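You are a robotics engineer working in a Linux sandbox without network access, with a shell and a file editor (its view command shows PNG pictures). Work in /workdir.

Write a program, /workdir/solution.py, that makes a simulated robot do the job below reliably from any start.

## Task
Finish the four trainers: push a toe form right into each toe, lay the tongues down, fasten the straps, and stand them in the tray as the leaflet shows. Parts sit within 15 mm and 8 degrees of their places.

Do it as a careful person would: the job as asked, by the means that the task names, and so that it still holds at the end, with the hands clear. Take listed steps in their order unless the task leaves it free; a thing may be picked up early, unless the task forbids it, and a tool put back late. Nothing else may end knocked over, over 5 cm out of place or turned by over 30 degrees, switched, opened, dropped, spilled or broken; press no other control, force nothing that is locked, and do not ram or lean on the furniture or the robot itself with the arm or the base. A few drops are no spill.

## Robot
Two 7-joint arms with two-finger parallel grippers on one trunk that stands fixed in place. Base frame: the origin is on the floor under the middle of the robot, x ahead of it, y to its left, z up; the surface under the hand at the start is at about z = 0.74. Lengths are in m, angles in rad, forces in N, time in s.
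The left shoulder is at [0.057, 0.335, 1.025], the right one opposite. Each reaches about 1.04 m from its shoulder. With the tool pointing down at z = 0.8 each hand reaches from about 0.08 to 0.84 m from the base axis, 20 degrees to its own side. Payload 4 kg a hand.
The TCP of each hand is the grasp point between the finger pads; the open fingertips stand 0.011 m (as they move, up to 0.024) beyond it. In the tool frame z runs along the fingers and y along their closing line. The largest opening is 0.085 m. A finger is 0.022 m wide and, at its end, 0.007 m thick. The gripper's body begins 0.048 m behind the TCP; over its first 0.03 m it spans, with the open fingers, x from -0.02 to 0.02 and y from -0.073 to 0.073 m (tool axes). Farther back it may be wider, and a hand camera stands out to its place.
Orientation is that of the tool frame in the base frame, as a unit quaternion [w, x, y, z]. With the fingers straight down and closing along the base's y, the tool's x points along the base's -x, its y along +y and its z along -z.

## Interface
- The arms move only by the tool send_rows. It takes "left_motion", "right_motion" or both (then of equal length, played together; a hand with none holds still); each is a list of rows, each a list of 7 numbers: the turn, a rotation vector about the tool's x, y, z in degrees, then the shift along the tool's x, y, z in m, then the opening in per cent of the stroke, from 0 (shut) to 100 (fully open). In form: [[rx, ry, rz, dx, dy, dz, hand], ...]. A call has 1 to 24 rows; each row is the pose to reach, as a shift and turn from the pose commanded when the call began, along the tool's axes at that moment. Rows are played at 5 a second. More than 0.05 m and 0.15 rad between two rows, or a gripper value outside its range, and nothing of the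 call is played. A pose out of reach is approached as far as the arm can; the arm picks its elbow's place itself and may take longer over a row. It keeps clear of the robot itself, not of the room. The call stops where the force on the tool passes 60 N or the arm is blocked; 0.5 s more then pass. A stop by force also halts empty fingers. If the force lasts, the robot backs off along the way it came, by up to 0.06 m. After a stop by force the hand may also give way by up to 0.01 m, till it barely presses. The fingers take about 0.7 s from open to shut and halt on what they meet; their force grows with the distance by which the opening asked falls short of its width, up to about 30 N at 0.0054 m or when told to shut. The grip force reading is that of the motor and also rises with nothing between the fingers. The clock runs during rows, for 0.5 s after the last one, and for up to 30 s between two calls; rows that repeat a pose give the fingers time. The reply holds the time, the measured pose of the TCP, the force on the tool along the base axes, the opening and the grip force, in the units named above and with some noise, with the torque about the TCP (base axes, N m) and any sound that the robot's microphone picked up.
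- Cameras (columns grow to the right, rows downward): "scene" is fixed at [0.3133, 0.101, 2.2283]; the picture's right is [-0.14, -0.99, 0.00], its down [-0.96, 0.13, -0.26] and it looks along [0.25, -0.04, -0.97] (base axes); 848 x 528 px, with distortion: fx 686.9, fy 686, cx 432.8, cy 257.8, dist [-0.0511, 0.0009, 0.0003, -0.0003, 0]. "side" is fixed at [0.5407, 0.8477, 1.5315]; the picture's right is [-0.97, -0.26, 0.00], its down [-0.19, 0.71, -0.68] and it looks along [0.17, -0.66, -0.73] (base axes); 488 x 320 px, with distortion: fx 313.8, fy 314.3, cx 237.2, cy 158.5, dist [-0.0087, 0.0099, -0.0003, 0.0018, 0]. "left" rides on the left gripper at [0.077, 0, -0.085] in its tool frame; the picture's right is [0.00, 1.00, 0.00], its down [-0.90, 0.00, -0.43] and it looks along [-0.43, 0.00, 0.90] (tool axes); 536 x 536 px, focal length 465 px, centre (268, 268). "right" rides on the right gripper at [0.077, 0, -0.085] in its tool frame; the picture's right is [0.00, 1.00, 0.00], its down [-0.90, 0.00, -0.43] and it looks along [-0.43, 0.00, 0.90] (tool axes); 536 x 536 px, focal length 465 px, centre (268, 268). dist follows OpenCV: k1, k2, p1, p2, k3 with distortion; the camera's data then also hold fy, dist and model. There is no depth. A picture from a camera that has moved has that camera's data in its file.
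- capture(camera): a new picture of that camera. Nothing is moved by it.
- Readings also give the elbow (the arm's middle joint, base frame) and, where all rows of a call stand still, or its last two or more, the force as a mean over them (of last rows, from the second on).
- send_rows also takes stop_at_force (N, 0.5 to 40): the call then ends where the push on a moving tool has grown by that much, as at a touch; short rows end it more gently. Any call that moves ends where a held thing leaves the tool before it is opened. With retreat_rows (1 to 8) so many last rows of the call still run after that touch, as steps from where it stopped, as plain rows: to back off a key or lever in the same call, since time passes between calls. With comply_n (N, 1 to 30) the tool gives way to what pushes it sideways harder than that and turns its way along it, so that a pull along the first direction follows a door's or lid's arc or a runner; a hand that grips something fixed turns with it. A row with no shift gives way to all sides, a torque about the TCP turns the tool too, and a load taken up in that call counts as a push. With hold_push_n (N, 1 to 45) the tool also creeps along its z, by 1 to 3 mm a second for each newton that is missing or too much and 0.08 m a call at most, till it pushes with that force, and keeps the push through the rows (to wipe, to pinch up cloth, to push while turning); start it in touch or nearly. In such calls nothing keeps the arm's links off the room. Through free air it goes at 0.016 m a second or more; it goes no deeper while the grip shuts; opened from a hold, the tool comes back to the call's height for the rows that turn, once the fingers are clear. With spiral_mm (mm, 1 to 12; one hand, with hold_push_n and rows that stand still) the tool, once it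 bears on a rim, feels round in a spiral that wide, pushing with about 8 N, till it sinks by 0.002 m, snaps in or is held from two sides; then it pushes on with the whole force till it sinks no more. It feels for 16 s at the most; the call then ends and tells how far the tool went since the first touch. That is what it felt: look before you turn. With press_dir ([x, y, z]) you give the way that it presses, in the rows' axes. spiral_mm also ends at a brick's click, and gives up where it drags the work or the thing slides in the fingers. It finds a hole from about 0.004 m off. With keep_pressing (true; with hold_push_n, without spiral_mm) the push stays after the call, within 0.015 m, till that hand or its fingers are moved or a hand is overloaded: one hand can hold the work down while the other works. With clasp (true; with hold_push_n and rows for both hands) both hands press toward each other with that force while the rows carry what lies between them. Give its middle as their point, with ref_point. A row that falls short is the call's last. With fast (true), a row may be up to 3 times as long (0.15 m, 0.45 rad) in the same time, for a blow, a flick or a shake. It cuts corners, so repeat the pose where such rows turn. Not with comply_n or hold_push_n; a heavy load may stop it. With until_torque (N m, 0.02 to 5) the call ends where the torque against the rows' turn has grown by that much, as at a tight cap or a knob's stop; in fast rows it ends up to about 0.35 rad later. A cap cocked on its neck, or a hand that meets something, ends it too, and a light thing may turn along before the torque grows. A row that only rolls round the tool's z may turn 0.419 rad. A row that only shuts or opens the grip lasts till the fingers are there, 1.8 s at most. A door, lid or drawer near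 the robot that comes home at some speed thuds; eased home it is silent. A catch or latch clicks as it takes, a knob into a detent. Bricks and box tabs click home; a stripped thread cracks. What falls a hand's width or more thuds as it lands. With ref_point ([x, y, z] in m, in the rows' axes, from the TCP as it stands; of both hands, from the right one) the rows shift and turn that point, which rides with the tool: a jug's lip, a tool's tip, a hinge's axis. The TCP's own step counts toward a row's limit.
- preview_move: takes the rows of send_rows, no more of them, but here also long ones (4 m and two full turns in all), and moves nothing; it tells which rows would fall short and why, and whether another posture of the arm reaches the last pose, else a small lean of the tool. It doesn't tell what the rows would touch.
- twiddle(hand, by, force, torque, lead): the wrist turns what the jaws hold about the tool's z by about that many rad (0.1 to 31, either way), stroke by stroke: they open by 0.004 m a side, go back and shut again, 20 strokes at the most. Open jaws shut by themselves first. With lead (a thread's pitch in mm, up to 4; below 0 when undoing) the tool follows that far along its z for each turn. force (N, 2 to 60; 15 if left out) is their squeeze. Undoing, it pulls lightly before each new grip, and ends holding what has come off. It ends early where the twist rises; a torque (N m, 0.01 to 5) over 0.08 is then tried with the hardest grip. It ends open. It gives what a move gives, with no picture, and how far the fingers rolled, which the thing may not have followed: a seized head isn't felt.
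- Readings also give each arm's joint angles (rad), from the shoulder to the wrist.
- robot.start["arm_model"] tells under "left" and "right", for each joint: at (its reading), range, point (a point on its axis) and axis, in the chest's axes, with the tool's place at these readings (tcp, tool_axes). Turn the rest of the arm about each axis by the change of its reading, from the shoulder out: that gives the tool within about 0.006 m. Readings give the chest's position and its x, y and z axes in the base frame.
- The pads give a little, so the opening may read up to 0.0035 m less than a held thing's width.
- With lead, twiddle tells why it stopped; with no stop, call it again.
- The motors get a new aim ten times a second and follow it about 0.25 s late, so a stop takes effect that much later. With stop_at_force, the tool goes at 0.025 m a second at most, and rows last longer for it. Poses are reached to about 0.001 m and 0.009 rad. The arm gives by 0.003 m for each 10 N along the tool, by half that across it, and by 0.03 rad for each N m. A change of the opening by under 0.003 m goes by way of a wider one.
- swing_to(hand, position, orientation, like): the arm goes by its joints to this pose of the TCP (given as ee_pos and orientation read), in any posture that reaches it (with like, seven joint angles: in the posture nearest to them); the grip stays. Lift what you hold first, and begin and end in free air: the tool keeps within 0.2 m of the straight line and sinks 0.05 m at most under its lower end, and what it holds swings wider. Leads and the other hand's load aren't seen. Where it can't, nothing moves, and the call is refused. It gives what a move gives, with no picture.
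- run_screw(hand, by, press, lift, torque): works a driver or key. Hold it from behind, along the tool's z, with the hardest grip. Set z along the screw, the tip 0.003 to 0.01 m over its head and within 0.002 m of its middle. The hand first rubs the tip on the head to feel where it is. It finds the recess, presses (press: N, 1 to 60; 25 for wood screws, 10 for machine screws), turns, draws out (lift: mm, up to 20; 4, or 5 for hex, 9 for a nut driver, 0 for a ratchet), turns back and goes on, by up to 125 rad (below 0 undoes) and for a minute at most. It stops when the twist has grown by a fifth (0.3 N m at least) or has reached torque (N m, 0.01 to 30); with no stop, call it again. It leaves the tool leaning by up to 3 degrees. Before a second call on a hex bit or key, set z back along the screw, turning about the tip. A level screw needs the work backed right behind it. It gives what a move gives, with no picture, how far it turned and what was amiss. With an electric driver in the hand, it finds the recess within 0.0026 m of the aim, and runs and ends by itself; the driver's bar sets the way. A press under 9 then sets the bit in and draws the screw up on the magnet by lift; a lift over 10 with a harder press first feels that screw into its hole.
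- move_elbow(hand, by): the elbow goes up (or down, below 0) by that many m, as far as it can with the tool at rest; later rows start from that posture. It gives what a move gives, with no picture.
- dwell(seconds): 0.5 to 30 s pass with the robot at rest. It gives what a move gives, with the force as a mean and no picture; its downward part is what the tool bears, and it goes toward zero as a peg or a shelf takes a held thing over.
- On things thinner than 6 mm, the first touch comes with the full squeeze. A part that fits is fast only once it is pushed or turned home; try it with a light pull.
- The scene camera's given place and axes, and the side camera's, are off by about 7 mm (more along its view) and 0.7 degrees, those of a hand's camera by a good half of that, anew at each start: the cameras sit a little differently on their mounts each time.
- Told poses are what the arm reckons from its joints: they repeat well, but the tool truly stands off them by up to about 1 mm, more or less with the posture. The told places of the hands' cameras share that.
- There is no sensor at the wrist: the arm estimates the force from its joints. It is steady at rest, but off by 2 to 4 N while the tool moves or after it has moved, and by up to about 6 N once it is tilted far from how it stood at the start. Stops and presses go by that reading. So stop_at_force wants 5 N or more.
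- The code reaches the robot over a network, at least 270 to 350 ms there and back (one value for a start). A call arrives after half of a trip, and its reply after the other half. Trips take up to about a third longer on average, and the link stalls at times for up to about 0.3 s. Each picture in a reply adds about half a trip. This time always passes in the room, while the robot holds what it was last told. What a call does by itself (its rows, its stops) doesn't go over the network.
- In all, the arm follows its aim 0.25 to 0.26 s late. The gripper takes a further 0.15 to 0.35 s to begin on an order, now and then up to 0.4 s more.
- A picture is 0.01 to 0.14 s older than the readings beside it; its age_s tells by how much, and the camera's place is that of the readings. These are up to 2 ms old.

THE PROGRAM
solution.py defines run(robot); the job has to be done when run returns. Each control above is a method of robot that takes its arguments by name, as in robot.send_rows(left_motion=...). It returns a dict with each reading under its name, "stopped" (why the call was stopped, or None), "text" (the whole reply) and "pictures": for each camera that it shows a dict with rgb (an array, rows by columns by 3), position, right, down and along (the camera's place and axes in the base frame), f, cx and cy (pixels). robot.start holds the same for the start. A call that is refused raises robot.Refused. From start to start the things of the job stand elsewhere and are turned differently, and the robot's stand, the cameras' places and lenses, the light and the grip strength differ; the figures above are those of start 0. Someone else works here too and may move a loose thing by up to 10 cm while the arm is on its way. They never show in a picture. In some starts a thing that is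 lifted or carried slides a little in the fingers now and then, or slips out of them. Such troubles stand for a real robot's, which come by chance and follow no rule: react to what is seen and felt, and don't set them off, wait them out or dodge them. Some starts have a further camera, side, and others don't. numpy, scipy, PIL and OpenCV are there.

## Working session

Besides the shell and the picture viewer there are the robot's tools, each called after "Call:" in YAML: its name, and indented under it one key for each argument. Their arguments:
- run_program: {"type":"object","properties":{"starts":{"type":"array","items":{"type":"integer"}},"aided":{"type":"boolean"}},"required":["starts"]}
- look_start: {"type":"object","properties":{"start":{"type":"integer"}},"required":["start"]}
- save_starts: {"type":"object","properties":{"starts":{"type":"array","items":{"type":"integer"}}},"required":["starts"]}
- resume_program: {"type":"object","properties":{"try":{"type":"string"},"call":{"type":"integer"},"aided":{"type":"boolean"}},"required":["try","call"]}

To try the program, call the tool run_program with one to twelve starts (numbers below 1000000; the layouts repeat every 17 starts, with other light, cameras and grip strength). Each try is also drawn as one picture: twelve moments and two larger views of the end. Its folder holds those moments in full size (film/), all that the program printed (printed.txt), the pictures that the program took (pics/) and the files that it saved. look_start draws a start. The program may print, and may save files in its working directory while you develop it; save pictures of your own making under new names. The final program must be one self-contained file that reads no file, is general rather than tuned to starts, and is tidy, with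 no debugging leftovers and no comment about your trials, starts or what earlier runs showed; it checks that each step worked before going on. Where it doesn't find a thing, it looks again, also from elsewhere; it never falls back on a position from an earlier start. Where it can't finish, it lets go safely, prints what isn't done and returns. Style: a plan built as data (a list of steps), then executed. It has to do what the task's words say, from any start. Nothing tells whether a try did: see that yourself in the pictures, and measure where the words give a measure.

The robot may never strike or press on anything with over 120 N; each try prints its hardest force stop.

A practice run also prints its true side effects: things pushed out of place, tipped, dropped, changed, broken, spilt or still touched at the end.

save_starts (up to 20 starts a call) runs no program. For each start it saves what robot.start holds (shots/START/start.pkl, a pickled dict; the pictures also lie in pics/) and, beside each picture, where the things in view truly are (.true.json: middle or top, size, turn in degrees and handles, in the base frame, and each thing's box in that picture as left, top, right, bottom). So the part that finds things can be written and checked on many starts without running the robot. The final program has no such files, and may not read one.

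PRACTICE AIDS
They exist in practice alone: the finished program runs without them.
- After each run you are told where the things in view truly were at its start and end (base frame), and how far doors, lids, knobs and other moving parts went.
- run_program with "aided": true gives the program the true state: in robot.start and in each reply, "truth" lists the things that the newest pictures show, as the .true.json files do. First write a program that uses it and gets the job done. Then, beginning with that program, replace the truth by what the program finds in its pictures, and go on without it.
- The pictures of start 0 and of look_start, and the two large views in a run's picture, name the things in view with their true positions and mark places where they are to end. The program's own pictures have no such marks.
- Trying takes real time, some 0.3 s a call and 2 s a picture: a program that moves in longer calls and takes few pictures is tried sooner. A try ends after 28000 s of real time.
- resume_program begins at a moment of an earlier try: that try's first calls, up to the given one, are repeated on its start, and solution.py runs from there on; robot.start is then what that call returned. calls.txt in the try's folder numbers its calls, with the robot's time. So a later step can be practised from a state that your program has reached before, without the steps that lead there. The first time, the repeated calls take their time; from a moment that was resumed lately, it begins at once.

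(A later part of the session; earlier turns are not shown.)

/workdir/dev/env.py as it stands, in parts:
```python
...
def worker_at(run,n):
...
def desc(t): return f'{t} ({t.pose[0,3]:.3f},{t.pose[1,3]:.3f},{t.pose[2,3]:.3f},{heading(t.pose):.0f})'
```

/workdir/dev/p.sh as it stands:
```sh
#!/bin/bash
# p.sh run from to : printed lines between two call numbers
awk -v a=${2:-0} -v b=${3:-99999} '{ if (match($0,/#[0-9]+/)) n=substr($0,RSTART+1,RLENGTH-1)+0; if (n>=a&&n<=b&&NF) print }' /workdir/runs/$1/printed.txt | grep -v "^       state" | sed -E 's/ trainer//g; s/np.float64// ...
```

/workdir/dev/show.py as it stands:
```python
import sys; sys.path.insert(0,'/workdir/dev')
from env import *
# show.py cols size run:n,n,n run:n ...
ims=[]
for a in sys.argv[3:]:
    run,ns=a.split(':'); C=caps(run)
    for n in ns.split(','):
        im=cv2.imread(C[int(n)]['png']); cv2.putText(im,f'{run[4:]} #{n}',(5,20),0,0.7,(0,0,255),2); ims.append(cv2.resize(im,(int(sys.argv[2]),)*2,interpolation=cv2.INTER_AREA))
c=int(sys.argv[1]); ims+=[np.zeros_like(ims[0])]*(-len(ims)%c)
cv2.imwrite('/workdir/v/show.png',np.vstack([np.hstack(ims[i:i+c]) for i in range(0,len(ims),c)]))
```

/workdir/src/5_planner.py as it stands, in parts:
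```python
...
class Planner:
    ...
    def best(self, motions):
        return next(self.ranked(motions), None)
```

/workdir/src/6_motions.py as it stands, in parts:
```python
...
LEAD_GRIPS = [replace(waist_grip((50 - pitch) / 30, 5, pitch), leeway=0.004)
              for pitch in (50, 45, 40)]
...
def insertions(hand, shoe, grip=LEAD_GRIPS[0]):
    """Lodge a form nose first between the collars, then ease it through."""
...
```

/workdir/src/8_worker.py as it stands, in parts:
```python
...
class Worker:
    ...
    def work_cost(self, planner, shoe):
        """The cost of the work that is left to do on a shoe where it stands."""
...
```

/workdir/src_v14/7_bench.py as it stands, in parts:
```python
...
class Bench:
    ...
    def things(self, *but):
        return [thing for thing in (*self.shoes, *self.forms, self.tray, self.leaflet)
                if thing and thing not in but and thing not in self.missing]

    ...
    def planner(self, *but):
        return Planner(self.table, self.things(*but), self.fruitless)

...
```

```bash
cd /workdir && cat src/7_bench.py; sed -n 303,340p src/8_worker.py
```

```text
# ------------------------------------------------------------------- what is on the table

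# The leaflet's order of the bays, from the left as seen from the heel side.
BAY_ORDER = [("blue", -1), ("blue", 1), ("green", -1), ("green", 1)]
LEAST_LIKENESS = {Shoe: 0.57, Form: 0.70, Tray: 0.72}


class Bench:
    """Where the things are believed to be. Forms that are in a shoe or a hand are not listed."""

    def __init__(self):
        self.table = self.tray = self.leaflet = None
        self.shoes, self.forms = [], []
        self.missing = set()  # things that were not where they were last seen
        self.fruitless = []  # motions that did not do their work in the present step

    def things(self, *but):
        return [thing for thing in (*self.shoes, *self.forms, self.tray, self.leaflet)
                if thing and thing not in but and thing not in self.missing]

    def loose(self, *but):
        return self.things(self.tray, self.leaflet, *but)

    def planner(self, *but):
        return Planner(self.table, self.things(*but), self.fruitless)

    def mask(self, picture, thing, held=()):
        """The pixels that can tell about a thing; the floor is as dark as a form."""
        mask = picture.besides([*self.loose(thing), *held])
        return mask & self.table.mask(picture) if isinstance(thing, Form) else mask

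    def discover(self, pictures):
        """Add what these pictures show and is not known yet. True once everything is found."""
        self.table = find_table(pictures)
        for picture in pictures:
            known = {(shoe.colour, shoe.side) for shoe in self.shoes}
            for shoe in find_shoes(picture, [Shoe(None, *kind) for kind in BAY_ORDER], self.shoes):
                if (shoe.colour, shoe.side) not in known:
                    known.add((shoe.colour, shoe.side))
                    self.shoes.append(shoe)
        self.tray = self.tray or find_tray(pictures, self.shoes)
        for picture in pictures:
            self.forms += find_forms(picture, self.tray, self.mask(picture, Form(None)))
        if self.tray:
            self.leaflet = find_leaflet(pictures, self.table, self.things(self.leaflet))
        return len(self.shoes) == len(BAY_ORDER) <= len(self.forms) and bool(self.tray)

    def track(self, picture, subject):
        """Return the things that a picture shows; its subject and what has moved get new poses."""
        def has_moved():
            distance, angle = apart(fitted.pose, thing.pose)
            return distance > 0.007 or angle > 5

        seen = []
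        for thing in (*self.loose(), self.tray):
            mask, is_tray = self.mask(picture, thing), thing is self.tray
            if picture.in_view(thing, mask | is_tray) < (0.88 if is_tray else 0.6):
                continue
            fitted = fit(thing, [(picture, mask)], 0.032 if is_tray else 0.004)[1]
            if isinstance(thing, Shoe) and has_moved():
                toe = carry(fitted.pose, TOE_MIDDLE)
                fitted = fit_by_toe([thing], toe, picture, mask, thing.pose[2, 3])
            in_doubt = (thing is subject and isinstance(thing, Form)
                        and (thing.upturned or lies_upturned(fitted, picture)))
            if in_doubt or likeness(fitted, picture, mask) < LEAST_LIKENESS[type(thing)]:
                self.missing.add(thing)
                continue
            if thing is subject or has_moved():
                thing.pose = fitted.pose
            self.missing.discard(thing)
            seen.append(thing)
        if self.leaflet:
            self.track_leaflet(picture)
        return seen + self.rediscover(picture)

    def track_leaflet(self, picture):
        """Pictures show only part of the leaflet, so a new pose has to fit clearly better."""
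        mask = picture.besides(self.things(self.leaflet))
        if picture.in_view(self.leaflet, mask) > 0.15:
            score, fitted = fit(self.leaflet, [(picture, mask)], 0.016, 0.002)
            if score > 1.15 * abs(picture.score(self.leaflet, mask)):
                self.leaflet.pose = fitted.pose

    def stray_form(self, picture, shoe):
        """A rough stand-in for a form that lies on a shoe or leans against it, if one does."""
        inside = np.isin(picture.draw(shoe), [PATCH_CODES[kind] for kind in ("lining", "black")])
        mask = picture.besides(self.loose(shoe)) & self.table.mask(picture) & ~inside
        strays = (Form(level(*middle[:2], heading(shoe.pose), TABLE_Z))
                  for middle in picture.blobs(picture.classes["dark"], mask, 0.05, 0.0015))
        return next((form for form in strays if form.crowds(shoe.pose)), None)

    def lacks_forms(self):
        return len(set(self.forms) - self.missing) < sum(not shoe.seat for shoe in self.shoes)

    def write_off(self, thing):
        """Stop looking for a thing; a form that is nowhere to be seen may be in any shoe."""
        self.missing.discard(thing)
        if thing in self.forms:
            self.forms.remove(thing)
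            for shoe in self.shoes if self.lacks_forms() else ():
                shoe.seat = shoe.seat or Seat()

    def rediscover(self, picture):
        """Return the missing things that a picture shows; unexpected forms are noted too."""
        def claim(thing, found):
            nearest = min(found, key=lambda new: np.dot(apart(new.pose, thing.pose), (1, 0.0003)))
            found.remove(nearest)
            thing.pose = nearest.pose
            if isinstance(thing, Form):
                thing.upturned = nearest.upturned
            self.missing.discard(thing)

        sought = set(self.missing)
        for shoe in self.shoes:
            if shoe in sought and (found := find_shoes(picture, [shoe], self.loose())):
                claim(shoe, found)
        if self.tray in sought and (tray := find_tray([picture], self.loose())):
            claim(self.tray, [tray, Tray(tray.pose @ level(0, 0, 180))])
        found = find_forms(picture, self.tray, self.mask(picture, Form(None)))
        while found and (lost := self.missing.intersection(self.forms)):
            likeliest = min(lost, key=lambda form: min(apart(form.pose, new.pose) for new in found))
            claim(likeliest, found)
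        self.forms += [] if self.missing else found
        return list(sought - self.missing)


        branch(form.pose, 0, None)
        while queue and len(reached) < 150:
            *_, first, slide = heapq.heappop(queue)
            if not slide:
                return first
            spent, spot, trail = slide
            cell = (*np.round(trail[-1][:2, 3] / 0.015), round(heading(trail[-1]) / 12))
            if (cell in reached or math.isinf(spent := spent + hindrance(trail))
                    or not (push := planner.best(nudges(hand, form, spot, trail)))):
                continue
            spent, reached[cell] = spent + push.cost / 2, first or push
            grips = list(itertools.takewhile(bool, (
                planner.best(picks(hand, replace(form, pose=frame), carry_grips(form)))
                for frame in trail[:-3:-1])))
            if grips:
                outlook = sum(grip.cost for grip in grips) / 3 + 4 * (2 - len(grips))
                heapq.heappush(queue, (spent + outlook, next(numbers), reached[cell], None))
            branch(trail[-1], spent + 1, reached[cell])
        sure = [first for *_, first, slide in sorted(queue) if not slide]
        harmless = (push for push in reached.values()
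                    if overstretch(push.purpose) <= max(0, overstretch(form.pose) - 0.004))
        return next(itertools.chain(sure, harmless), None)

    def nudge_form(self, form, chosen):
        hand, (hover, down, push, away, leave) = self.begin(chosen, "get at a toe form")
        hand.must_move(hover)
        self.glance(hand, form)
        self.bench.fruitless.append(chosen)
        hand.must_move(down, 0.005, touch=8)
        if hand.move(push, 0.005, touch=8):
            self.bench.fruitless.pop()
            form.pose = chosen.purpose
            hand.must_move(away, 0.012)
            hand.must_move(leave)
        tray, before = self.bench.tray, self.bench.tray.pose
        if tray.holds(carry(chosen.purpose, form.surface * 1.15)):
            self.look_at(tray)
            self.tray_shift += apart(before, tray.pose)[0]
```

```bash
cd /workdir && python3 dev/s.py 049 2>&1 | cut -c1-200 | sed -n '/== 148/,$p'; W=170 dev/p.sh 049_start137 255 278 | grep -v "recover$" | head -40; grep -n "TRUE MOVE" runs/049_start137/printed.txt | cut -c1-150 | head -30
```

```text
== 148 REF:swing_to it found no way there; nothing #24 REF:swing_to it found no way there; nothing #26 Mgl ~ 
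  #46 I:gl N t N D t ~ 
     INJ[] ?f 
  #92 I:gl D ~ D ~ P ~ 
     INJ[([0.841, -0.187, 0.76], 0), ([0.759, -0.2, 0.791], ?f 
  #152 I:gl N P t [fingers came down on something] 
  #177 I:gl D t [fingers came down on something] 
  #188 I:gl D t [fingers came down on something] 
  #199 I:gl N D ~ ~ 
     INJ[([0.737, -0.027, 0.774], 9)] ?f 
  #233 I:gl Mgr D ~ D ~ P ~ 
     INJ[([1.016, -0.144, 0.751], 169)] ?f 
  #314 I:gl Mgr D ~ P (-17,7,51 t18 y3)s66/13 H (17,3,42 t2 y8)s33/-5.118500624961701 U (51,-2,43 t1 y2)s2/-3 
  #403 I:br ?f Mbl [form unseen] 
  #422 I:br D P (-11,-1,57 t19 y0)s51/-2.6 U (22,-3,42 t2 y-1)s29/-1.6863316826527424 U (50,1,43 t1 y-2)s1/4.21774004495899 
  #489 I:gr [noway reach into green right] 
  #491 I:gr [noway reach into green right] 
  #493 I:gr [noway reach into green right] 
  #495 I:gr [noway reach into green right] 
  #497 I:gr [noway reach into green right] 
  #499 I:gr [noway reach into green right] 
  #501 I:gr [noway reach into green right] 
  #503 I:gr [noway reach into green right] 
  #505 I:gr [noway reach into green right] 
  #507 I:gr [noway reach into green right] 
  #509 I:gr [noway reach into green right] 
  #511 I:gr [noway reach into green right] 
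  #513 I:gr [noway reach into green right] 
  #515 I:gr [noway reach into green right] 
  #517 I:gr [noway reach into green right] 
  #519 I:gr [noway reach into green right] 
  #521 I:gr [noway reach into green right] [noway reach into green right] [During handling of above exception, another exce] [too many setbacks] 
  END 521 calls 1355.9 s; cpu 279
== 149 
  #27 I:br D LEFT#37 ~ 
     INJ[([0.821, 0.324, 0.769], 97), ([0.889, 0.364, 0.76] ?f 
  #46 I:br N...x4 D t [fingers came down on something] 
  #117 I:br Mbl t D ~ D ~ P [left hand nohold] ?f 
  #195 I:br D ~ 
     INJ[([0.712, 0.367, 0.751], 169)] ?f 
  #215 I:br D ~ ~ P ~ 
     INJ[([0.822, 0.18, 0.777], 13)] ?f 
  #254 I:br D ~ t ~ ~ 
     INJ[([0.752, 0.379, 0.751], 169)] back ~...x6 ?f 
  #280 I:br D ~ D ~ P LEFT#329 ~ LEFT#337 (-8,-0,57 t18 y1)s49/0 U (30,-2,42 t1 y0)s21/-2.5 U (50,2,43 t1 y-1)s1/1.9073869142650253 
  #368 I:gr ?f D D P ~ LEFT#429 (-10,-2,57 t19 y-1)s51/-1.3 U (24,-2,42 t2 y-2)s27/-0.18633168265274236 U (50,1,43 t1 y-3)s3/2.9073869142650253 Mbl 
  #472 I:bl N D D P LEFT#532 ~ LEFT#540 (-7,1,57 t18 y0)s48/1.3 U (17,2,42 t2 y1)s33/09261308573497486 U (51,-1,43 t1 y1)s2/-1.9073869142650253 
  #570 I:gl N D t P ~ LEFT#623 (-9,1,57 t18 y0)s48/1.3 U (27,4,42 t1 y2)s22/2926130857349747 U (51,-2,43 t1 y1)s2/-2 
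  END 650 calls 1655.8 s; cpu 157
 #257 saw blue right (0.687,0.550,40) err(0.1,-0.0,-0.5) T/S [60.6, 86.4] form [28. -2. 42.] t1 y-1
#257 t682 stroke blue right form_pushes 12 Seat(shortfall=(22.0), skew=(-0.5), lie='flat')
 #263 TRUE MOVE blue right [0.687 0.55 0.793] -> [0.694 0.555 0.793] yaw -50.0 tilt 0
 #263 TRUE MOVE toe form1 [0.709 0.567 0.782] -> [0.732 0.589 0.783] yaw -51.0 tilt 1
 #267 saw blue right (0.693,0.555,40) err(-0.5,0.5,0.1) T/S [60.5, 86.5] form [51. 2. 43.] t1 y-1
 #271 saw green right (0.693,-0.191,4) err(-0.1,0.2,-0.3) T/S [60.0, 86.0]
#271 t716 put_form_in green right
toe form in the green right: found no way to reach into the green right
 #273 saw green right (0.693,-0.191,3) err(0.4,0.3,-0.7) T/S [60.0, 86.0]
#273 t728 put_form_in green right
toe form in the green right: found no way to reach into the green right
 #275 saw green right (0.693,-0.190,4) err(-0.1,0.6,-0.5) T/S [60.0, 86.0]
#275 t739 put_form_in green right
toe form in the green right: found no way to reach into the green right
 #277 saw green right (0.694,-0.190,4) err(0.9,0.6,-0.5) T/S [60.0, 86.0]
#277 t750 put_form_in green right
toe form in the green right: found no way to reach into the green right
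20:      #70 TRUE MOVE toe form1 [0.909 0.248 0.76 ] -> [0.884 0.235 0.76 ] yaw -148.0 tilt 0
24:      #86 TRUE MOVE toe form0 [0.912 0.385 0.751] -> [0.93  0.386 0.751] yaw -179.0 tilt 169
36:      #107 TRUE MOVE toe form1 [0.751 0.149 0.763] -> [0.751 0.151 0.756] yaw 96.0 tilt 169
84:      #253 TRUE MOVE toe form1 [0.683 0.544 0.796] -> [0.709 0.567 0.782] yaw -50.0 tilt 1
88:      #263 TRUE MOVE blue right trainer [0.687 0.55  0.793] -> [0.694 0.555 0.793] yaw -50.0 tilt 0
89:      #263 TRUE MOVE toe form1 [0.709 0.567 0.782] -> [0.732 0.589 0.783] yaw -51.0 tilt 1
```

```bash
cd /workdir && ls runs/049_start137/ | grep -v cap_ ; python3 dev/show.py 3 420 049_start137:271,273 049_start136:209,220,243,288 2>&1 | tail -2
```

```text
calls.txt
detail.txt
film
film.png
pics
printed.txt
solution.py
```

View /workdir/v/show.png

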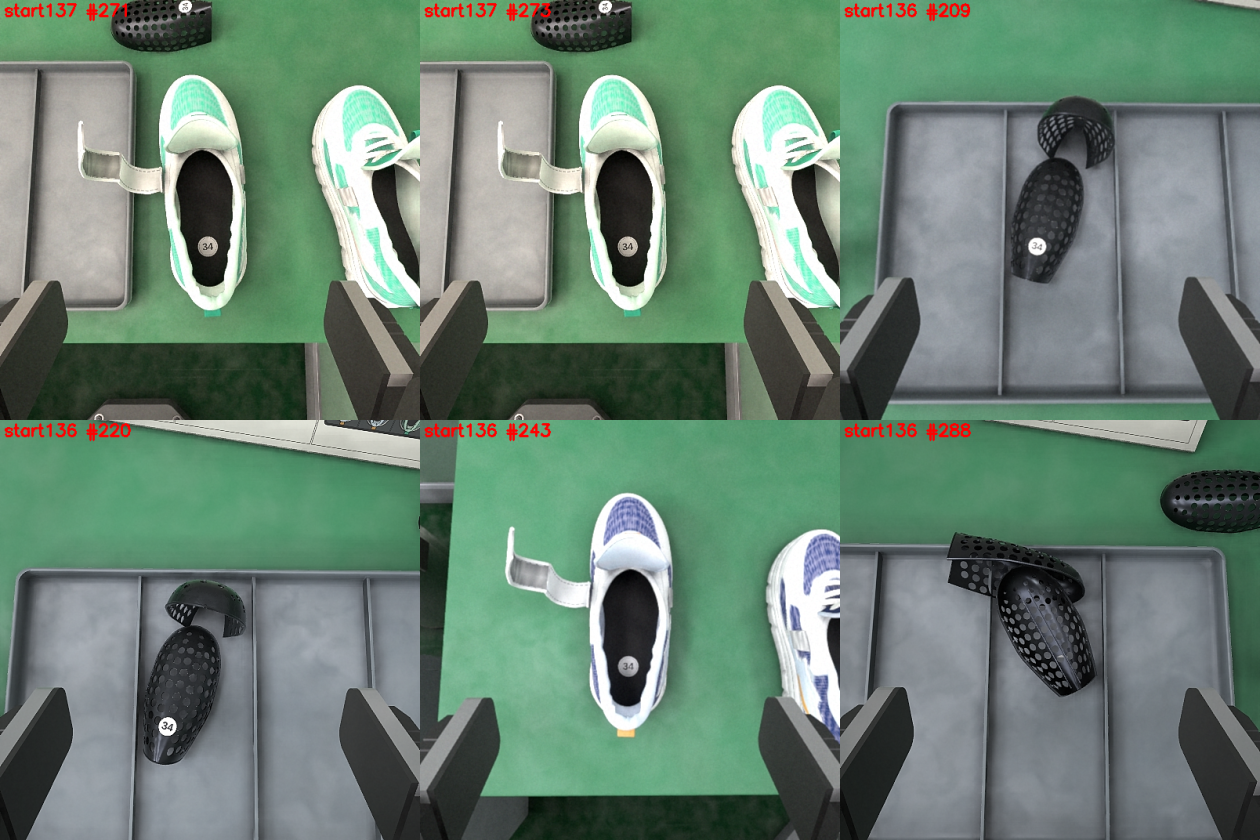

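```bash
cd /workdir && W=200 dev/p.sh 049_start137 0 45; echo; W=200 dev/p.sh 049_start148 0 46 | head -40; grep -n "move_shoe\|TRUE MOVE green\|TRUE MOVE blue" runs/049_start148/printed.txt | cut -c1-170
```

```text
#23 t61 read_label
 #28 saw blue right (0.706,0.561,41) err(-0.7,0.3,-0.0) T/S [60.0, 86.0]
#28 t100 move_shoe blue right [left cost 1.5 at [0.681 0.54 0.864] yaw 41 tilt 5 roll 0]
 #36 send_rows stopped in row 3 (left hand): TOUCH [-0.5, 0.6, 1.3]
 #41 saw blue right (0.685,0.547,41) err(-0.6,0.4,-0.4) T/S [60.0, 86.0]
#41 t129 put_form_in blue right
 #43 saw form (0.902,0.505,60) err(-1.3,-0.6,-0.8)
#43 t133 insert_form form blue right [left cost 6.5 at [0.9 0.502 0.828] yaw 60 tilt 50 roll 0]

#22 t58 read_label
 #24 REFUSED swing_to it found no way there; nothing moved
 #26 REFUSED swing_to it found no way there; nothing moved
 #31 saw green left (0.664,-0.417,27) err(-0.9,-0.8,-0.5) T/S [60.0, 86.0]
#31 t98 move_shoe green left [right cost 6.5 at [ 0.61 -0.416 0.888] yaw 37 tilt 10 roll 0]
 #37 TRUE MOVE green left [ 0.665 -0.416 0.793] -> [ 0.668 -0.425 0.793] yaw -65.0 tilt 0
 INHAND #38 t120 move_shoe:2259 r [ 0.61 -0.416 0.828] g8.5 F[-0.2, 0.7, 1.3] inhand [ 0. -9. 0.] dtilt -0 dyaw -2
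 #46 saw green left (0.665,-0.367,10) err(-1.1,-0.6,0.2) T/S [60.0, 83.1]
#46 t135 put_form_in green left
6:#31 t98 move_shoe green left trainer [right cost 6.5 at [ 0.61  -0.416  0.888] yaw 37 tilt 10 roll 0]
7:      #37 TRUE MOVE green left trainer [ 0.665 -0.416  0.793] -> [ 0.668 -0.425  0.793] yaw -65.0 tilt 0
8:      INHAND #38 t120 move_shoe:2259 r [ 0.61  -0.416  0.828] g8.5 F[-0.2, 0.7, 1.3] inhand [ 0. -9.  0.] dtilt -0 dyaw -2
96:#237 t611 move_shoe green right trainer [right cost 5.4 at [ 0.622 -0.246  0.864] yaw -2 tilt 15 roll 0]
120:#318 t808 move_shoe green right trainer [right cost 2.8 at [ 0.823 -0.23   0.863] yaw -2 tilt 20 roll 0]
134:      #386 TRUE MOVE green left trainer [ 0.666 -0.366  0.793] -> [ 0.675 -0.365  0.793] yaw -80.0 tilt 0
139:      #396 TRUE MOVE green left trainer [ 0.675 -0.365  0.793] -> [ 0.684 -0.363  0.793] yaw -80.0 tilt 0
148:#407 t1014 move_shoe blue left trainer [left cost 2.6 at [0.599 0.384 0.864] yaw 2 tilt 5 roll 0]
168:      #482 TRUE MOVE blue right trainer [0.662 0.545 0.793] -> [0.672 0.545 0.793] yaw -81.0 tilt 0
```

```bash
cd /workdir && grep -n "state" runs/049_start137/printed.txt | tail -2 | cut -c1-900; echo; cat dev/t121.py; cat dev/env.py; cat src/5_planner.py
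```

```text
183:       state None 0 0 0
188:       state None 0 0 0

from plantest import *
print(wall_grip(0,1,0,24,0).tool[:3,2])
W,B,d=worker_at('047_start121',443)
print([desc(t)+str(getattr(t,'upturned','')) for t in B.things()])
B.forms=[f for f in B.forms if f.upturned]; B.forms[0].tries=0
for s in B.shoes: s.seat=None if 'green right' in str(s) else Seat(0)
o=[]; fake(W,o); t0=time.process_time()
try: W.fill([s for s in B.shoes if not s.seat][0])
except Setback as e: o.append(str(e))
print(o,[desc(s) for s in B.shoes],time.process_time()-t0)
"""loads the parts in src/ as one module namespace, for offline tests"""
import glob,sys,pickle,json,time
sys.path.insert(0,'/workdir/dev')
exec(compile(''.join(open(f).read() for f in sorted(glob.glob('/workdir/src/*.py'))),'solution','exec'))
from mont import mont
np.set_printoptions(precision=3,suppress=True,linewidth=220)
def true_pose(t): return level(t['centre'][0],t['centre'][1],t['yaw']+90,t['foot_top_z'][0])
def overlay(P,rgb,things):
    im=rgb[:,:,::-1].copy()
    for t in things:
        if t is None: continue
        c=P.draw(t); c[c==1]=0
        e=(c!=np.roll(c,1,0))|(c!=np.roll(c,1,1)); im[e]=(0,0,255)
    return im
class FakeRobot:
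    class Refused(Exception): pass
    def __init__(s,start): s.start=start
def layout(s):
    T={}
    for f in sorted(glob.glob(f'/workdir/shots/{s}/pics/*.true.json')):
        j=json.load(open(f)); j=j['things'] if isinstance(j,dict) and 'things' in j else j
        for t in j:
            if 'yaw' in t: T[(t['name'],round(t['centre'][0],2),round(t['centre'][1],2))]=t
    T=list(T.values())
    shoes=[Shoe(true_pose(t),t['name'].split()[0],1 if 'right' in t['name'] else -1) for t in T if t['name'].endswith('trainer')]
    forms=[Form(true_pose(t)) for t in T if t['name']=='toe form']
    tray=[Tray(true_pose(t)) for t in T if 'tray' in t['name']][0]
    R=FakeRobot(pickle.load(open(f'/workdir/shots/{s}/start.pkl','rb')))
    return R,shoes,forms,tray,Table(0.486 if tray.pose[0,3]<0.675 else 0.536,-0.482,0.782)
def caps(run):
    """the captures of a run: dicts with rgb filled in, keyed by call number"""
    fs=sorted(glob.glob(f'/workdir/runs/{run}/cap_*.pkl'),key=lambda f:int(f.split('_')[-1][:-4]))
    ps=sorted((p for p in glob.glob(f'/workdir/runs/{run}/pics/*.png') if '/000_' not in p),key=lambda p:int(p.split('/')[-1].split('_')[0]))
    out={}
    for f,p in zip(fs,ps):
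        d=pickle.load(open(f,'rb')); [v.pop(q,0) for k,v in d['things'] for q in ('filled','shortfall','skew','seat')]; d['png']=p; out[int(f.split('_')[-1][:-4])]=d
    assert len(fs)==len(ps),(len(fs),len(ps))
    return out
def rgb_of(d): return cv2.imread(d['png'])[:,:,::-1].copy()
def pic_of(d): return Picture(dict(d['shot'],rgb=rgb_of(d)),d['mount'],d['gap'])
def worker_at(run,n):
    d=caps(run)[n]; s=int(run.split('start')[1])%17
    R,shoes,forms,tray,table=layout(s); W=Worker(R); B=W.bench; B.table=table
    for k,v in d['things']:
        t=globals()[k](**v)
        if k=='Shoe': B.shoes.append(t)
        elif k=='Form': B.forms.append(t)
        elif k=='Tray': B.tray=t
        else: B.leaflet=t
    return W,B,d
def desc(t): return f'{t} ({t.pose[0,3]:.3f},{t.pose[1,3]:.3f},{t.pose[2,3]:.3f},{heading(t.pose):.0f})'
# ---------------------------------------------------------------------------------- planning

SAFE_Z = TABLE_Z + 0.215
WALL_GAP = 0.012  # beyond the table's sides everything counts as wall
LEAST_ROOM = 0.002
AMPLE_ROOM = 0.012
STRAP_GIVE = mm(0, 0, 0, 4, 0, 0)  # the hand's sides may brush the strap of the shoe they work on


@dataclass(eq=False)
class Leg:
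    goals: list
    gap: float
    work: Thing = None  # what the fingers, but not the rest of the hand, may touch
    load: Thing = None  # what is carried clear of everything, posed in the tool frame


@dataclass
class Motion:
    cost: float
    hand: Hand
    legs: list
    purpose: object = None
    entry: np.ndarray = None
    posture: np.ndarray = None

    def resembles(self, other):
        difference = np.abs(self.legs[0].goals[0] - other.legs[0].goals[0])
        return difference[:3, :3].max() < 0.1 and difference[:3, 3].max() < 0.012


@lru_cache(maxsize=None)
def hand_shape(gap):
    boxes = hand_boxes(gap)
    outline = corners(boxes).reshape(-1, 3)
    return np.float32(boxes), np.vstack([outline, outline * (1, -1, 1)])


def distance_to_boxes(tools, boxes, cloud):
    local = np.float32((cloud - tools[:, None, :3, 3]) @ tools[:, :3, :3]).reshape(-1, 3)
    local[:, 1] = np.abs(local[:, 1])
    low, high = boxes[:, ::2], boxes[:, 1::2]
    near = local[np.all((local > low.min(0) - AMPLE_ROOM) & (local < high.max(0) + AMPLE_ROOM), 1)]
    outside = np.maximum(0, np.maximum(low - near[:, None], near[:, None] - high))
    return math.sqrt((outside ** 2).sum(2).min(initial=AMPLE_ROOM ** 2))


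def over(hand, tool, height):
    return hand.arm.drawn_in(shifted(tool, z=height))


def cheapest(motions):
    return min((motion for motion in motions if motion and math.isfinite(motion.cost)),
               key=lambda motion: motion.cost, default=None)


class Planner:
    """Chooses among motions, given the things that they have to keep clear of."""

    def __init__(self, table, things, fruitless):
        self.right, self.left = table.right - WALL_GAP, table.left + WALL_GAP
        self.front, self.fruitless = table.front, fruitless
        self.cloud = np.vstack([np.zeros((1, 3))] + [thing.cloud() for thing in things])
        self.tree = cKDTree(self.cloud)

    def wall_room(self, points):
        return min(points[..., 1].min() - self.right, self.left - points[..., 1].max())

    def room_for(self, points):
        nearest = self.tree.query(points.reshape(-1, 3), distance_upper_bound=0.02)[0].min()
        return min(nearest - 0.003, self.wall_room(points), AMPLE_ROOM)

    def room(self, tools, leg):
        tools = np.array(tools)
        boxes, outline = hand_shape(leg.gap)

        def swept(points):
            return points @ tools[:, :3, :3].swapaxes(1, 2) + tools[:, None, :3, 3]

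        points = swept(outline)
        low, high = points.min((0, 1)) - AMPLE_ROOM, points.max((0, 1)) + AMPLE_ROOM
        if points[..., 2].min() < TABLE_Z + 0.001 or self.wall_room(points) < LEAST_ROOM:
            return 0
        if leg.work and distance_to_boxes(tools, boxes[3:] - STRAP_GIVE, leg.work.cloud()) == 0:
            return 0
        near = self.cloud[np.all((self.cloud > low) & (self.cloud < high), 1)]
        room = min(self.wall_room(points), distance_to_boxes(tools, boxes, near))
        if leg.load and room >= LEAST_ROOM:
            room = min(room, self.room_for(swept(leg.load.cloud()[::2])))
        return room

    def raised(self, hand, tool, leg):
        """The pose, lifted over everything on the table and kept well off the walls."""
        points = carry(tool, np.vstack([hand_shape(leg.gap)[1]]
                                       + ([leg.load.cloud()] if leg.load else [])))
        aside = (max(0, self.right + 0.03 - points[:, 1].min())
                 + min(0, self.left - 0.03 - points[:, 1].max()))
        rise = max(0, SAFE_Z - points[:, 2].min())
        return hand.arm.drawn_in(shifted(tool, 0, aside, rise), 0.012)

    def forearm_is_clear(self, joints):
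        forearm = np.linspace(joints[..., 5, :], joints[..., 3, :], 9)[:5]
        clear = forearm[..., 2] > SAFE_Z + 0.01
        clear[~clear] = np.isinf(self.tree.query(forearm[~clear], distance_upper_bound=0.052)[0])
        return clear.all(0)

    def strain(self, arm, trails):
        """How unwelcome each trail of joint angles is; infinite where the arm would not fit."""
        joints = arm.forward(trails.reshape(-1, 7))[1].reshape(*trails.shape, 3)
        ys = joints[:, :, [3, 5], 1]
        wall = np.minimum(ys - self.right, self.left - ys).min((1, 2)) - 0.058
        slack = np.minimum(trails - arm.low, arm.high - trails).min(1)
        fastest = np.abs(np.diff(trails, axis=1)).max((1, 2), initial=0)
        cost = (4 * (np.maximum(0, 0.45 - slack) ** 2).sum(1) + 3 * ramp(wall, 0.04, 0) ** 2
                + 10 * np.maximum(0, fastest - 0.25)
                + (trails ** 2).mean(1) @ (0.03, 0, 0.1, 0, 0.15, 0, 0.03))
        from_idle_hand = joints[:, :, 5] - (arm.shoulder * (1, -1, 1) + REST_OFFSET)
        fits = ((wall > 0) & (slack.min(1) > 0.06) & (joints[:, :, 3, 2].min(1) > SAFE_Z + 0.05)
                & (np.linalg.norm(from_idle_hand[..., :2], axis=2).min(1) > 0.15)
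                & self.forearm_is_clear(joints).all(1))
        return np.where(fits, cost, np.inf)

    def posture_for(self, hand, entry, path):
        """The best posture in which to begin a path, with its cost."""
        trails = hand.arm.follow(hand.arm.postures(entry), path)
        if not len(trails):
            return math.inf, None
        costs = self.strain(hand.arm, trails)
        choice = (costs + 0.02 * ((trails[:, 0] - hand.angles) ** 2).sum(1)).argmin()
        return costs[choice], trails[choice, 0]

    def swing_is_clear(self, hand, posture):
        """Whether the joints can turn evenly to a posture, even if the tool sags on the way."""
        trail = np.linspace(hand.angles, posture, 32)[1:]
        tools = hand.arm.forward(trail)[0]
        tools[:, 2, 3] -= 0.025
        return (self.room(tools, Leg([], hand.gap)) > LEAST_ROOM
                and np.isfinite(self.strain(hand.arm, trail[None, 5:])[0]))

    def rough_cost(self, motion):
        """The cost as far as the given poses alone tell it."""
        arm = motion.hand.arm
        if (not all(arm.reaches(goal) for leg in motion.legs for goal in leg.goals)
                or any(map(motion.resembles, self.fruitless))):
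            return math.inf
        return motion.cost + self.crowding((leg.goals, leg) for leg in motion.legs)

    def crowding(self, stretches):
        least = AMPLE_ROOM
        for tools, leg in stretches:
            least = min(least, self.room(tools, leg))
            if least < LEAST_ROOM:
                return math.inf
        return 3 * ramp(least, AMPLE_ROOM, LEAST_ROOM) ** 2

    def complete(self, motion):
        """The motion with its way in from above, a last leg back up, its posture and full cost."""
        hand, first, last = motion.hand, motion.legs[0], motion.legs[-1]
        entry = self.raised(hand, first.goals[0], first)
        legs = motion.legs + [replace(last, goals=[self.raised(hand, last.goals[-1], last)])]
        starts = [entry] + [leg.goals[-1] for leg in legs]
        cost = motion.cost + self.crowding((subdivided(start, leg.goals, 0.012, 5), leg)
                                           for start, leg in zip(starts, legs))
        if math.isinf(cost):
            return replace(motion, cost=cost)
        path = subdivided(entry, [goal for leg in legs for goal in leg.goals], 0.03)
        strain, posture = self.posture_for(hand, entry, path)
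        return replace(motion, cost=cost + strain, legs=legs, entry=entry, posture=posture)

    def least_rise(self, hand, tool, leg):
        """How far a pose has to be lifted to be well clear of the table and the things on it."""
        def room_at(rise):
            return self.room([shifted(over(hand, tool, rise), z=-0.006)], leg)

        least = max(0, TABLE_Z + 0.025 - carry(tool, leg.load.cloud())[:, 2].min())
        rises, enough = np.arange(least, 0.25, 0.016), room_at(0.25)
        return next((rise for rise in rises if room_at(rise) >= enough), 0.25)

    def low_ways(self, hand, start, goal, leg):
        """Ways, straight and bowed, that go no higher than the things under them demand."""
        line = [start, *subdivided(start, [shifted(goal, z=start[2, 3] - goal[2, 3])], 0.03, 7.4)]
        shares = np.linspace(0, 1, len(line))
        along_x, along_y = (goal - start)[:2, 3]
        outward = np.array([along_y, -along_x]) * math.copysign(1, along_y)
        for bow in (0, 0.14, 0.28):
            track = [shifted(tool, *outward * 4 * bow * share * (1 - share))
                     for tool, share in zip(line, shares)]
            rises = [self.least_rise(hand, tool, leg) for tool in track[1:-1]]
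            rises = np.r_[0, rises, goal[2, 3] - start[2, 3]]
            behind, ahead = np.maximum.accumulate(rises), np.maximum.accumulate(rises[::-1])[::-1]
            rises = np.minimum(np.r_[behind[1:], behind[-1]], np.r_[ahead[0], ahead[:-1]])
            way = subdivided(start, [*map(partial(over, hand), track, rises), goal], 0.04)
            if self.room(subdivided(way[0], way, 0.02), leg) >= LEAST_ROOM:
                yield way

    def peril(self, way, leg):
        """The cost of passing close by things, and of a fall from high up or off the table."""
        x, _, z = (np.array(way) @ leg.load.pose)[:, :3, 3].T
        fall = ((z - TABLE_Z) * (1.5 + 3 * ramp(x - self.front, 0.25, 0.05))).sum()
        return float(fall + self.crowding([(way[len(way) // 4:], leg)]))

    def linked(self, pick, then):
        """Two complete motions as one, in one posture and joined by the least perilous way."""
        hand, arrival = pick.hand, then.legs[0]
        ways = self.low_ways(hand, pick.legs[-2].goals[-1], arrival.goals[0], arrival)
        for way in sorted(ways, key=partial(self.peril, leg=arrival)):
            legs = [*pick.legs[:-1], replace(arrival, goals=way), *then.legs]
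            path = subdivided(pick.entry, [goal for leg in legs for goal in leg.goals], 0.04)
            strain, posture = self.posture_for(hand, pick.entry, path)
            if math.isfinite(strain):
                cost = pick.cost + then.cost + strain + self.peril(way, arrival)
                return Motion(cost, hand, legs, (pick.purpose, then.purpose), pick.entry, posture)
        return None

    def ranked(self, motions):
        """The feasible motions, roughly the cheapest first; each is worked out only when due."""
        queue = [(motion.cost, number, 0, motion) for number, motion in enumerate(motions)]
        heapq.heapify(queue)
        while queue:
            cost, number, stage, motion = heapq.heappop(queue)
            if stage == 2:
                yield motion
                continue
            if stage == 0:
                cost = self.rough_cost(motion)
            else:
                motion = self.complete(motion)
                cost = motion.cost - 0.3
            if math.isfinite(cost):
                heapq.heappush(queue, (cost, number, stage + 1, motion))

    def best(self, motions):
        return next(self.ranked(motions), None)
```

```bash
cd /workdir/dev && cat > t137.py <<'E'
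from plantest import *
for run,n in (('049_start137',271),('049_start148',489)):
    W,B,d=worker_at(run,n)
    print([desc(t)+str(getattr(t,'upturned','')) for t in B.things()])
    shoe=[s for s in B.shoes if 'green right' in str(s)][0]
    shoe.seat=None
    P=B.planner(shoe)
    print('work',W.work_cost(P,shoe))
    print([bool(W.best(insertions,shoe,g)) for g in LEAD_GRIPS])
    for t in B.things(shoe):
        P=B.planner(shoe,t)
        print(desc(t),[bool(P.best(o for h in W.hands for o in insertions(h,shoe,g))) for g in LEAD_GRIPS])
E
python3 t137.py; sed -n '/^def insertions/,/^def form_pushes/p' ../src/6_motions.py; grep -n "LEAD_GRIPS" ../src/*.py
```

```text
['blue left trainer (0.719,0.372,0.740,-0)', 'blue right trainer (0.693,0.555,0.740,40)', 'green left trainer (0.699,-0.129,0.740,-146)', 'green right trainer (0.693,-0.190,0.740,4)', 'form (0.885,-0.141,0.740,91)False', 'form (1.006,-0.320,0.740,14)False', 'form (0.924,0.387,0.740,93)True', 'tray (0.700,0.095,0.740,0)', 'leaflet (0.968,0.063,0.740,2)']
work inf
[False, False, False]
blue left trainer (0.719,0.372,0.740,-0) [False, False, False]
blue right trainer (0.693,0.555,0.740,40) [False, False, False]
green left trainer (0.699,-0.129,0.740,-146) [True, False, False]
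form (0.885,-0.141,0.740,91) [False, False, False]
form (1.006,-0.320,0.740,14) [False, False, False]
form (0.924,0.387,0.740,93) [False, False, False]
tray (0.700,0.095,0.740,0) [False, False, False]
leaflet (0.968,0.063,0.740,2) [False, False, False]
['blue left trainer (0.731,0.400,0.740,2)', 'blue right trainer (0.671,0.547,0.740,9)', 'green right trainer (0.899,-0.306,0.740,-2)', 'green left trainer (0.684,-0.363,0.740,10)', 'form (0.841,0.292,0.740,-91)False', 'form (1.013,-0.145,0.740,-4)True', 'tray (0.646,0.082,0.740,4)', 'leaflet (0.929,0.114,0.740,10)']
work inf
[False, False, False]
blue left trainer (0.731,0.400,0.740,2) [False, False, False]
blue right trainer (0.671,0.547,0.740,9) [False, False, False]
green left trainer (0.684,-0.363,0.740,10) [False, False, False]
form (0.841,0.292,0.740,-91) [False, False, False]
form (1.013,-0.145,0.740,-4) [False, False, False]
tray (0.646,0.082,0.740,4) [False, False, False]
leaflet (0.929,0.114,0.740,10) [False, False, False]
def insertions(hand, shoe, grip=LEAD_GRIPS[0]):
    """Lodge a form nose first between the collars, then ease it through."""
    def rim_at(*points):
        return [shoe.pose @ pose(mm(x, 0, z), turn("y", dip)) @ pose(mm(7, 0, -2.5)) @ grip.tool
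                for x, z, dip in points]

    lodge = rim_at((-30, 95, 58), (-30.5, 92.5, 52), (-34, 92.5, 46))
    yield motion(0, hand, [Leg(rim_at((-50, 165, 58)), WAIST, shoe, Form(inverse(grip.tool))),
                           Leg(rim_at((-48, 128, 58)), WAIST, shoe), Leg(lodge, WAIST, shoe),
                           *fork_legs(shoe)], grip)


def strokes(hand, shoe, after, cost, lead, stroke, leave, gaps=(0, 0)):
    """Fingers come in, feel their way on a shoe and go on; points are (x, y, z, rotation)."""
    def leg(points, gap, work):
        return Leg([shoe.pose @ fingertips(point[:3], point[3], gaps[0]) for point in points],
                   gap, work)

    return motion(cost, hand, [leg(lead, gaps[0], shoe), leg(stroke, gaps[0], after),
                               leg(leave, gaps[1], after)])


def heel_strokes(hand, shoe):
    """One finger of the open hand slips down between heel and form and edges the form on."""
    for spin, pitch in itertools.product((90, -90), (0, 6)):
        def pad_at(*points):
            return [(x - 500 * FULL_GAP, 0, z - 500 * FULL_GAP * math.radians(pitch),
                     aim(0, pitch, 0, spin)) for x, z in points]

        yield strokes(hand, shoe, shoe, pitch / 3, pad_at((-83, 122)),
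                      pad_at((-83, 77), (-94, 74), (-94, 63), (-84, 60), (-70, 52), (-44, 52)),
                      pad_at((-50, 55), (-50, 125)), (FULL_GAP, FULL_GAP))


def form_pushes(hand, shoe, seat=Seat(50)):
../src/6_motions.py:42:LEAD_GRIPS = [replace(waist_grip((50 - pitch) / 30, 5, pitch), leeway=0.004)
../src/6_motions.py:204:def insertions(hand, shoe, grip=LEAD_GRIPS[0]):
../src/8_worker.py:418:            return list(filter(None, (self.best(insertions, shoe, grip) for grip in LEAD_GRIPS)))
```

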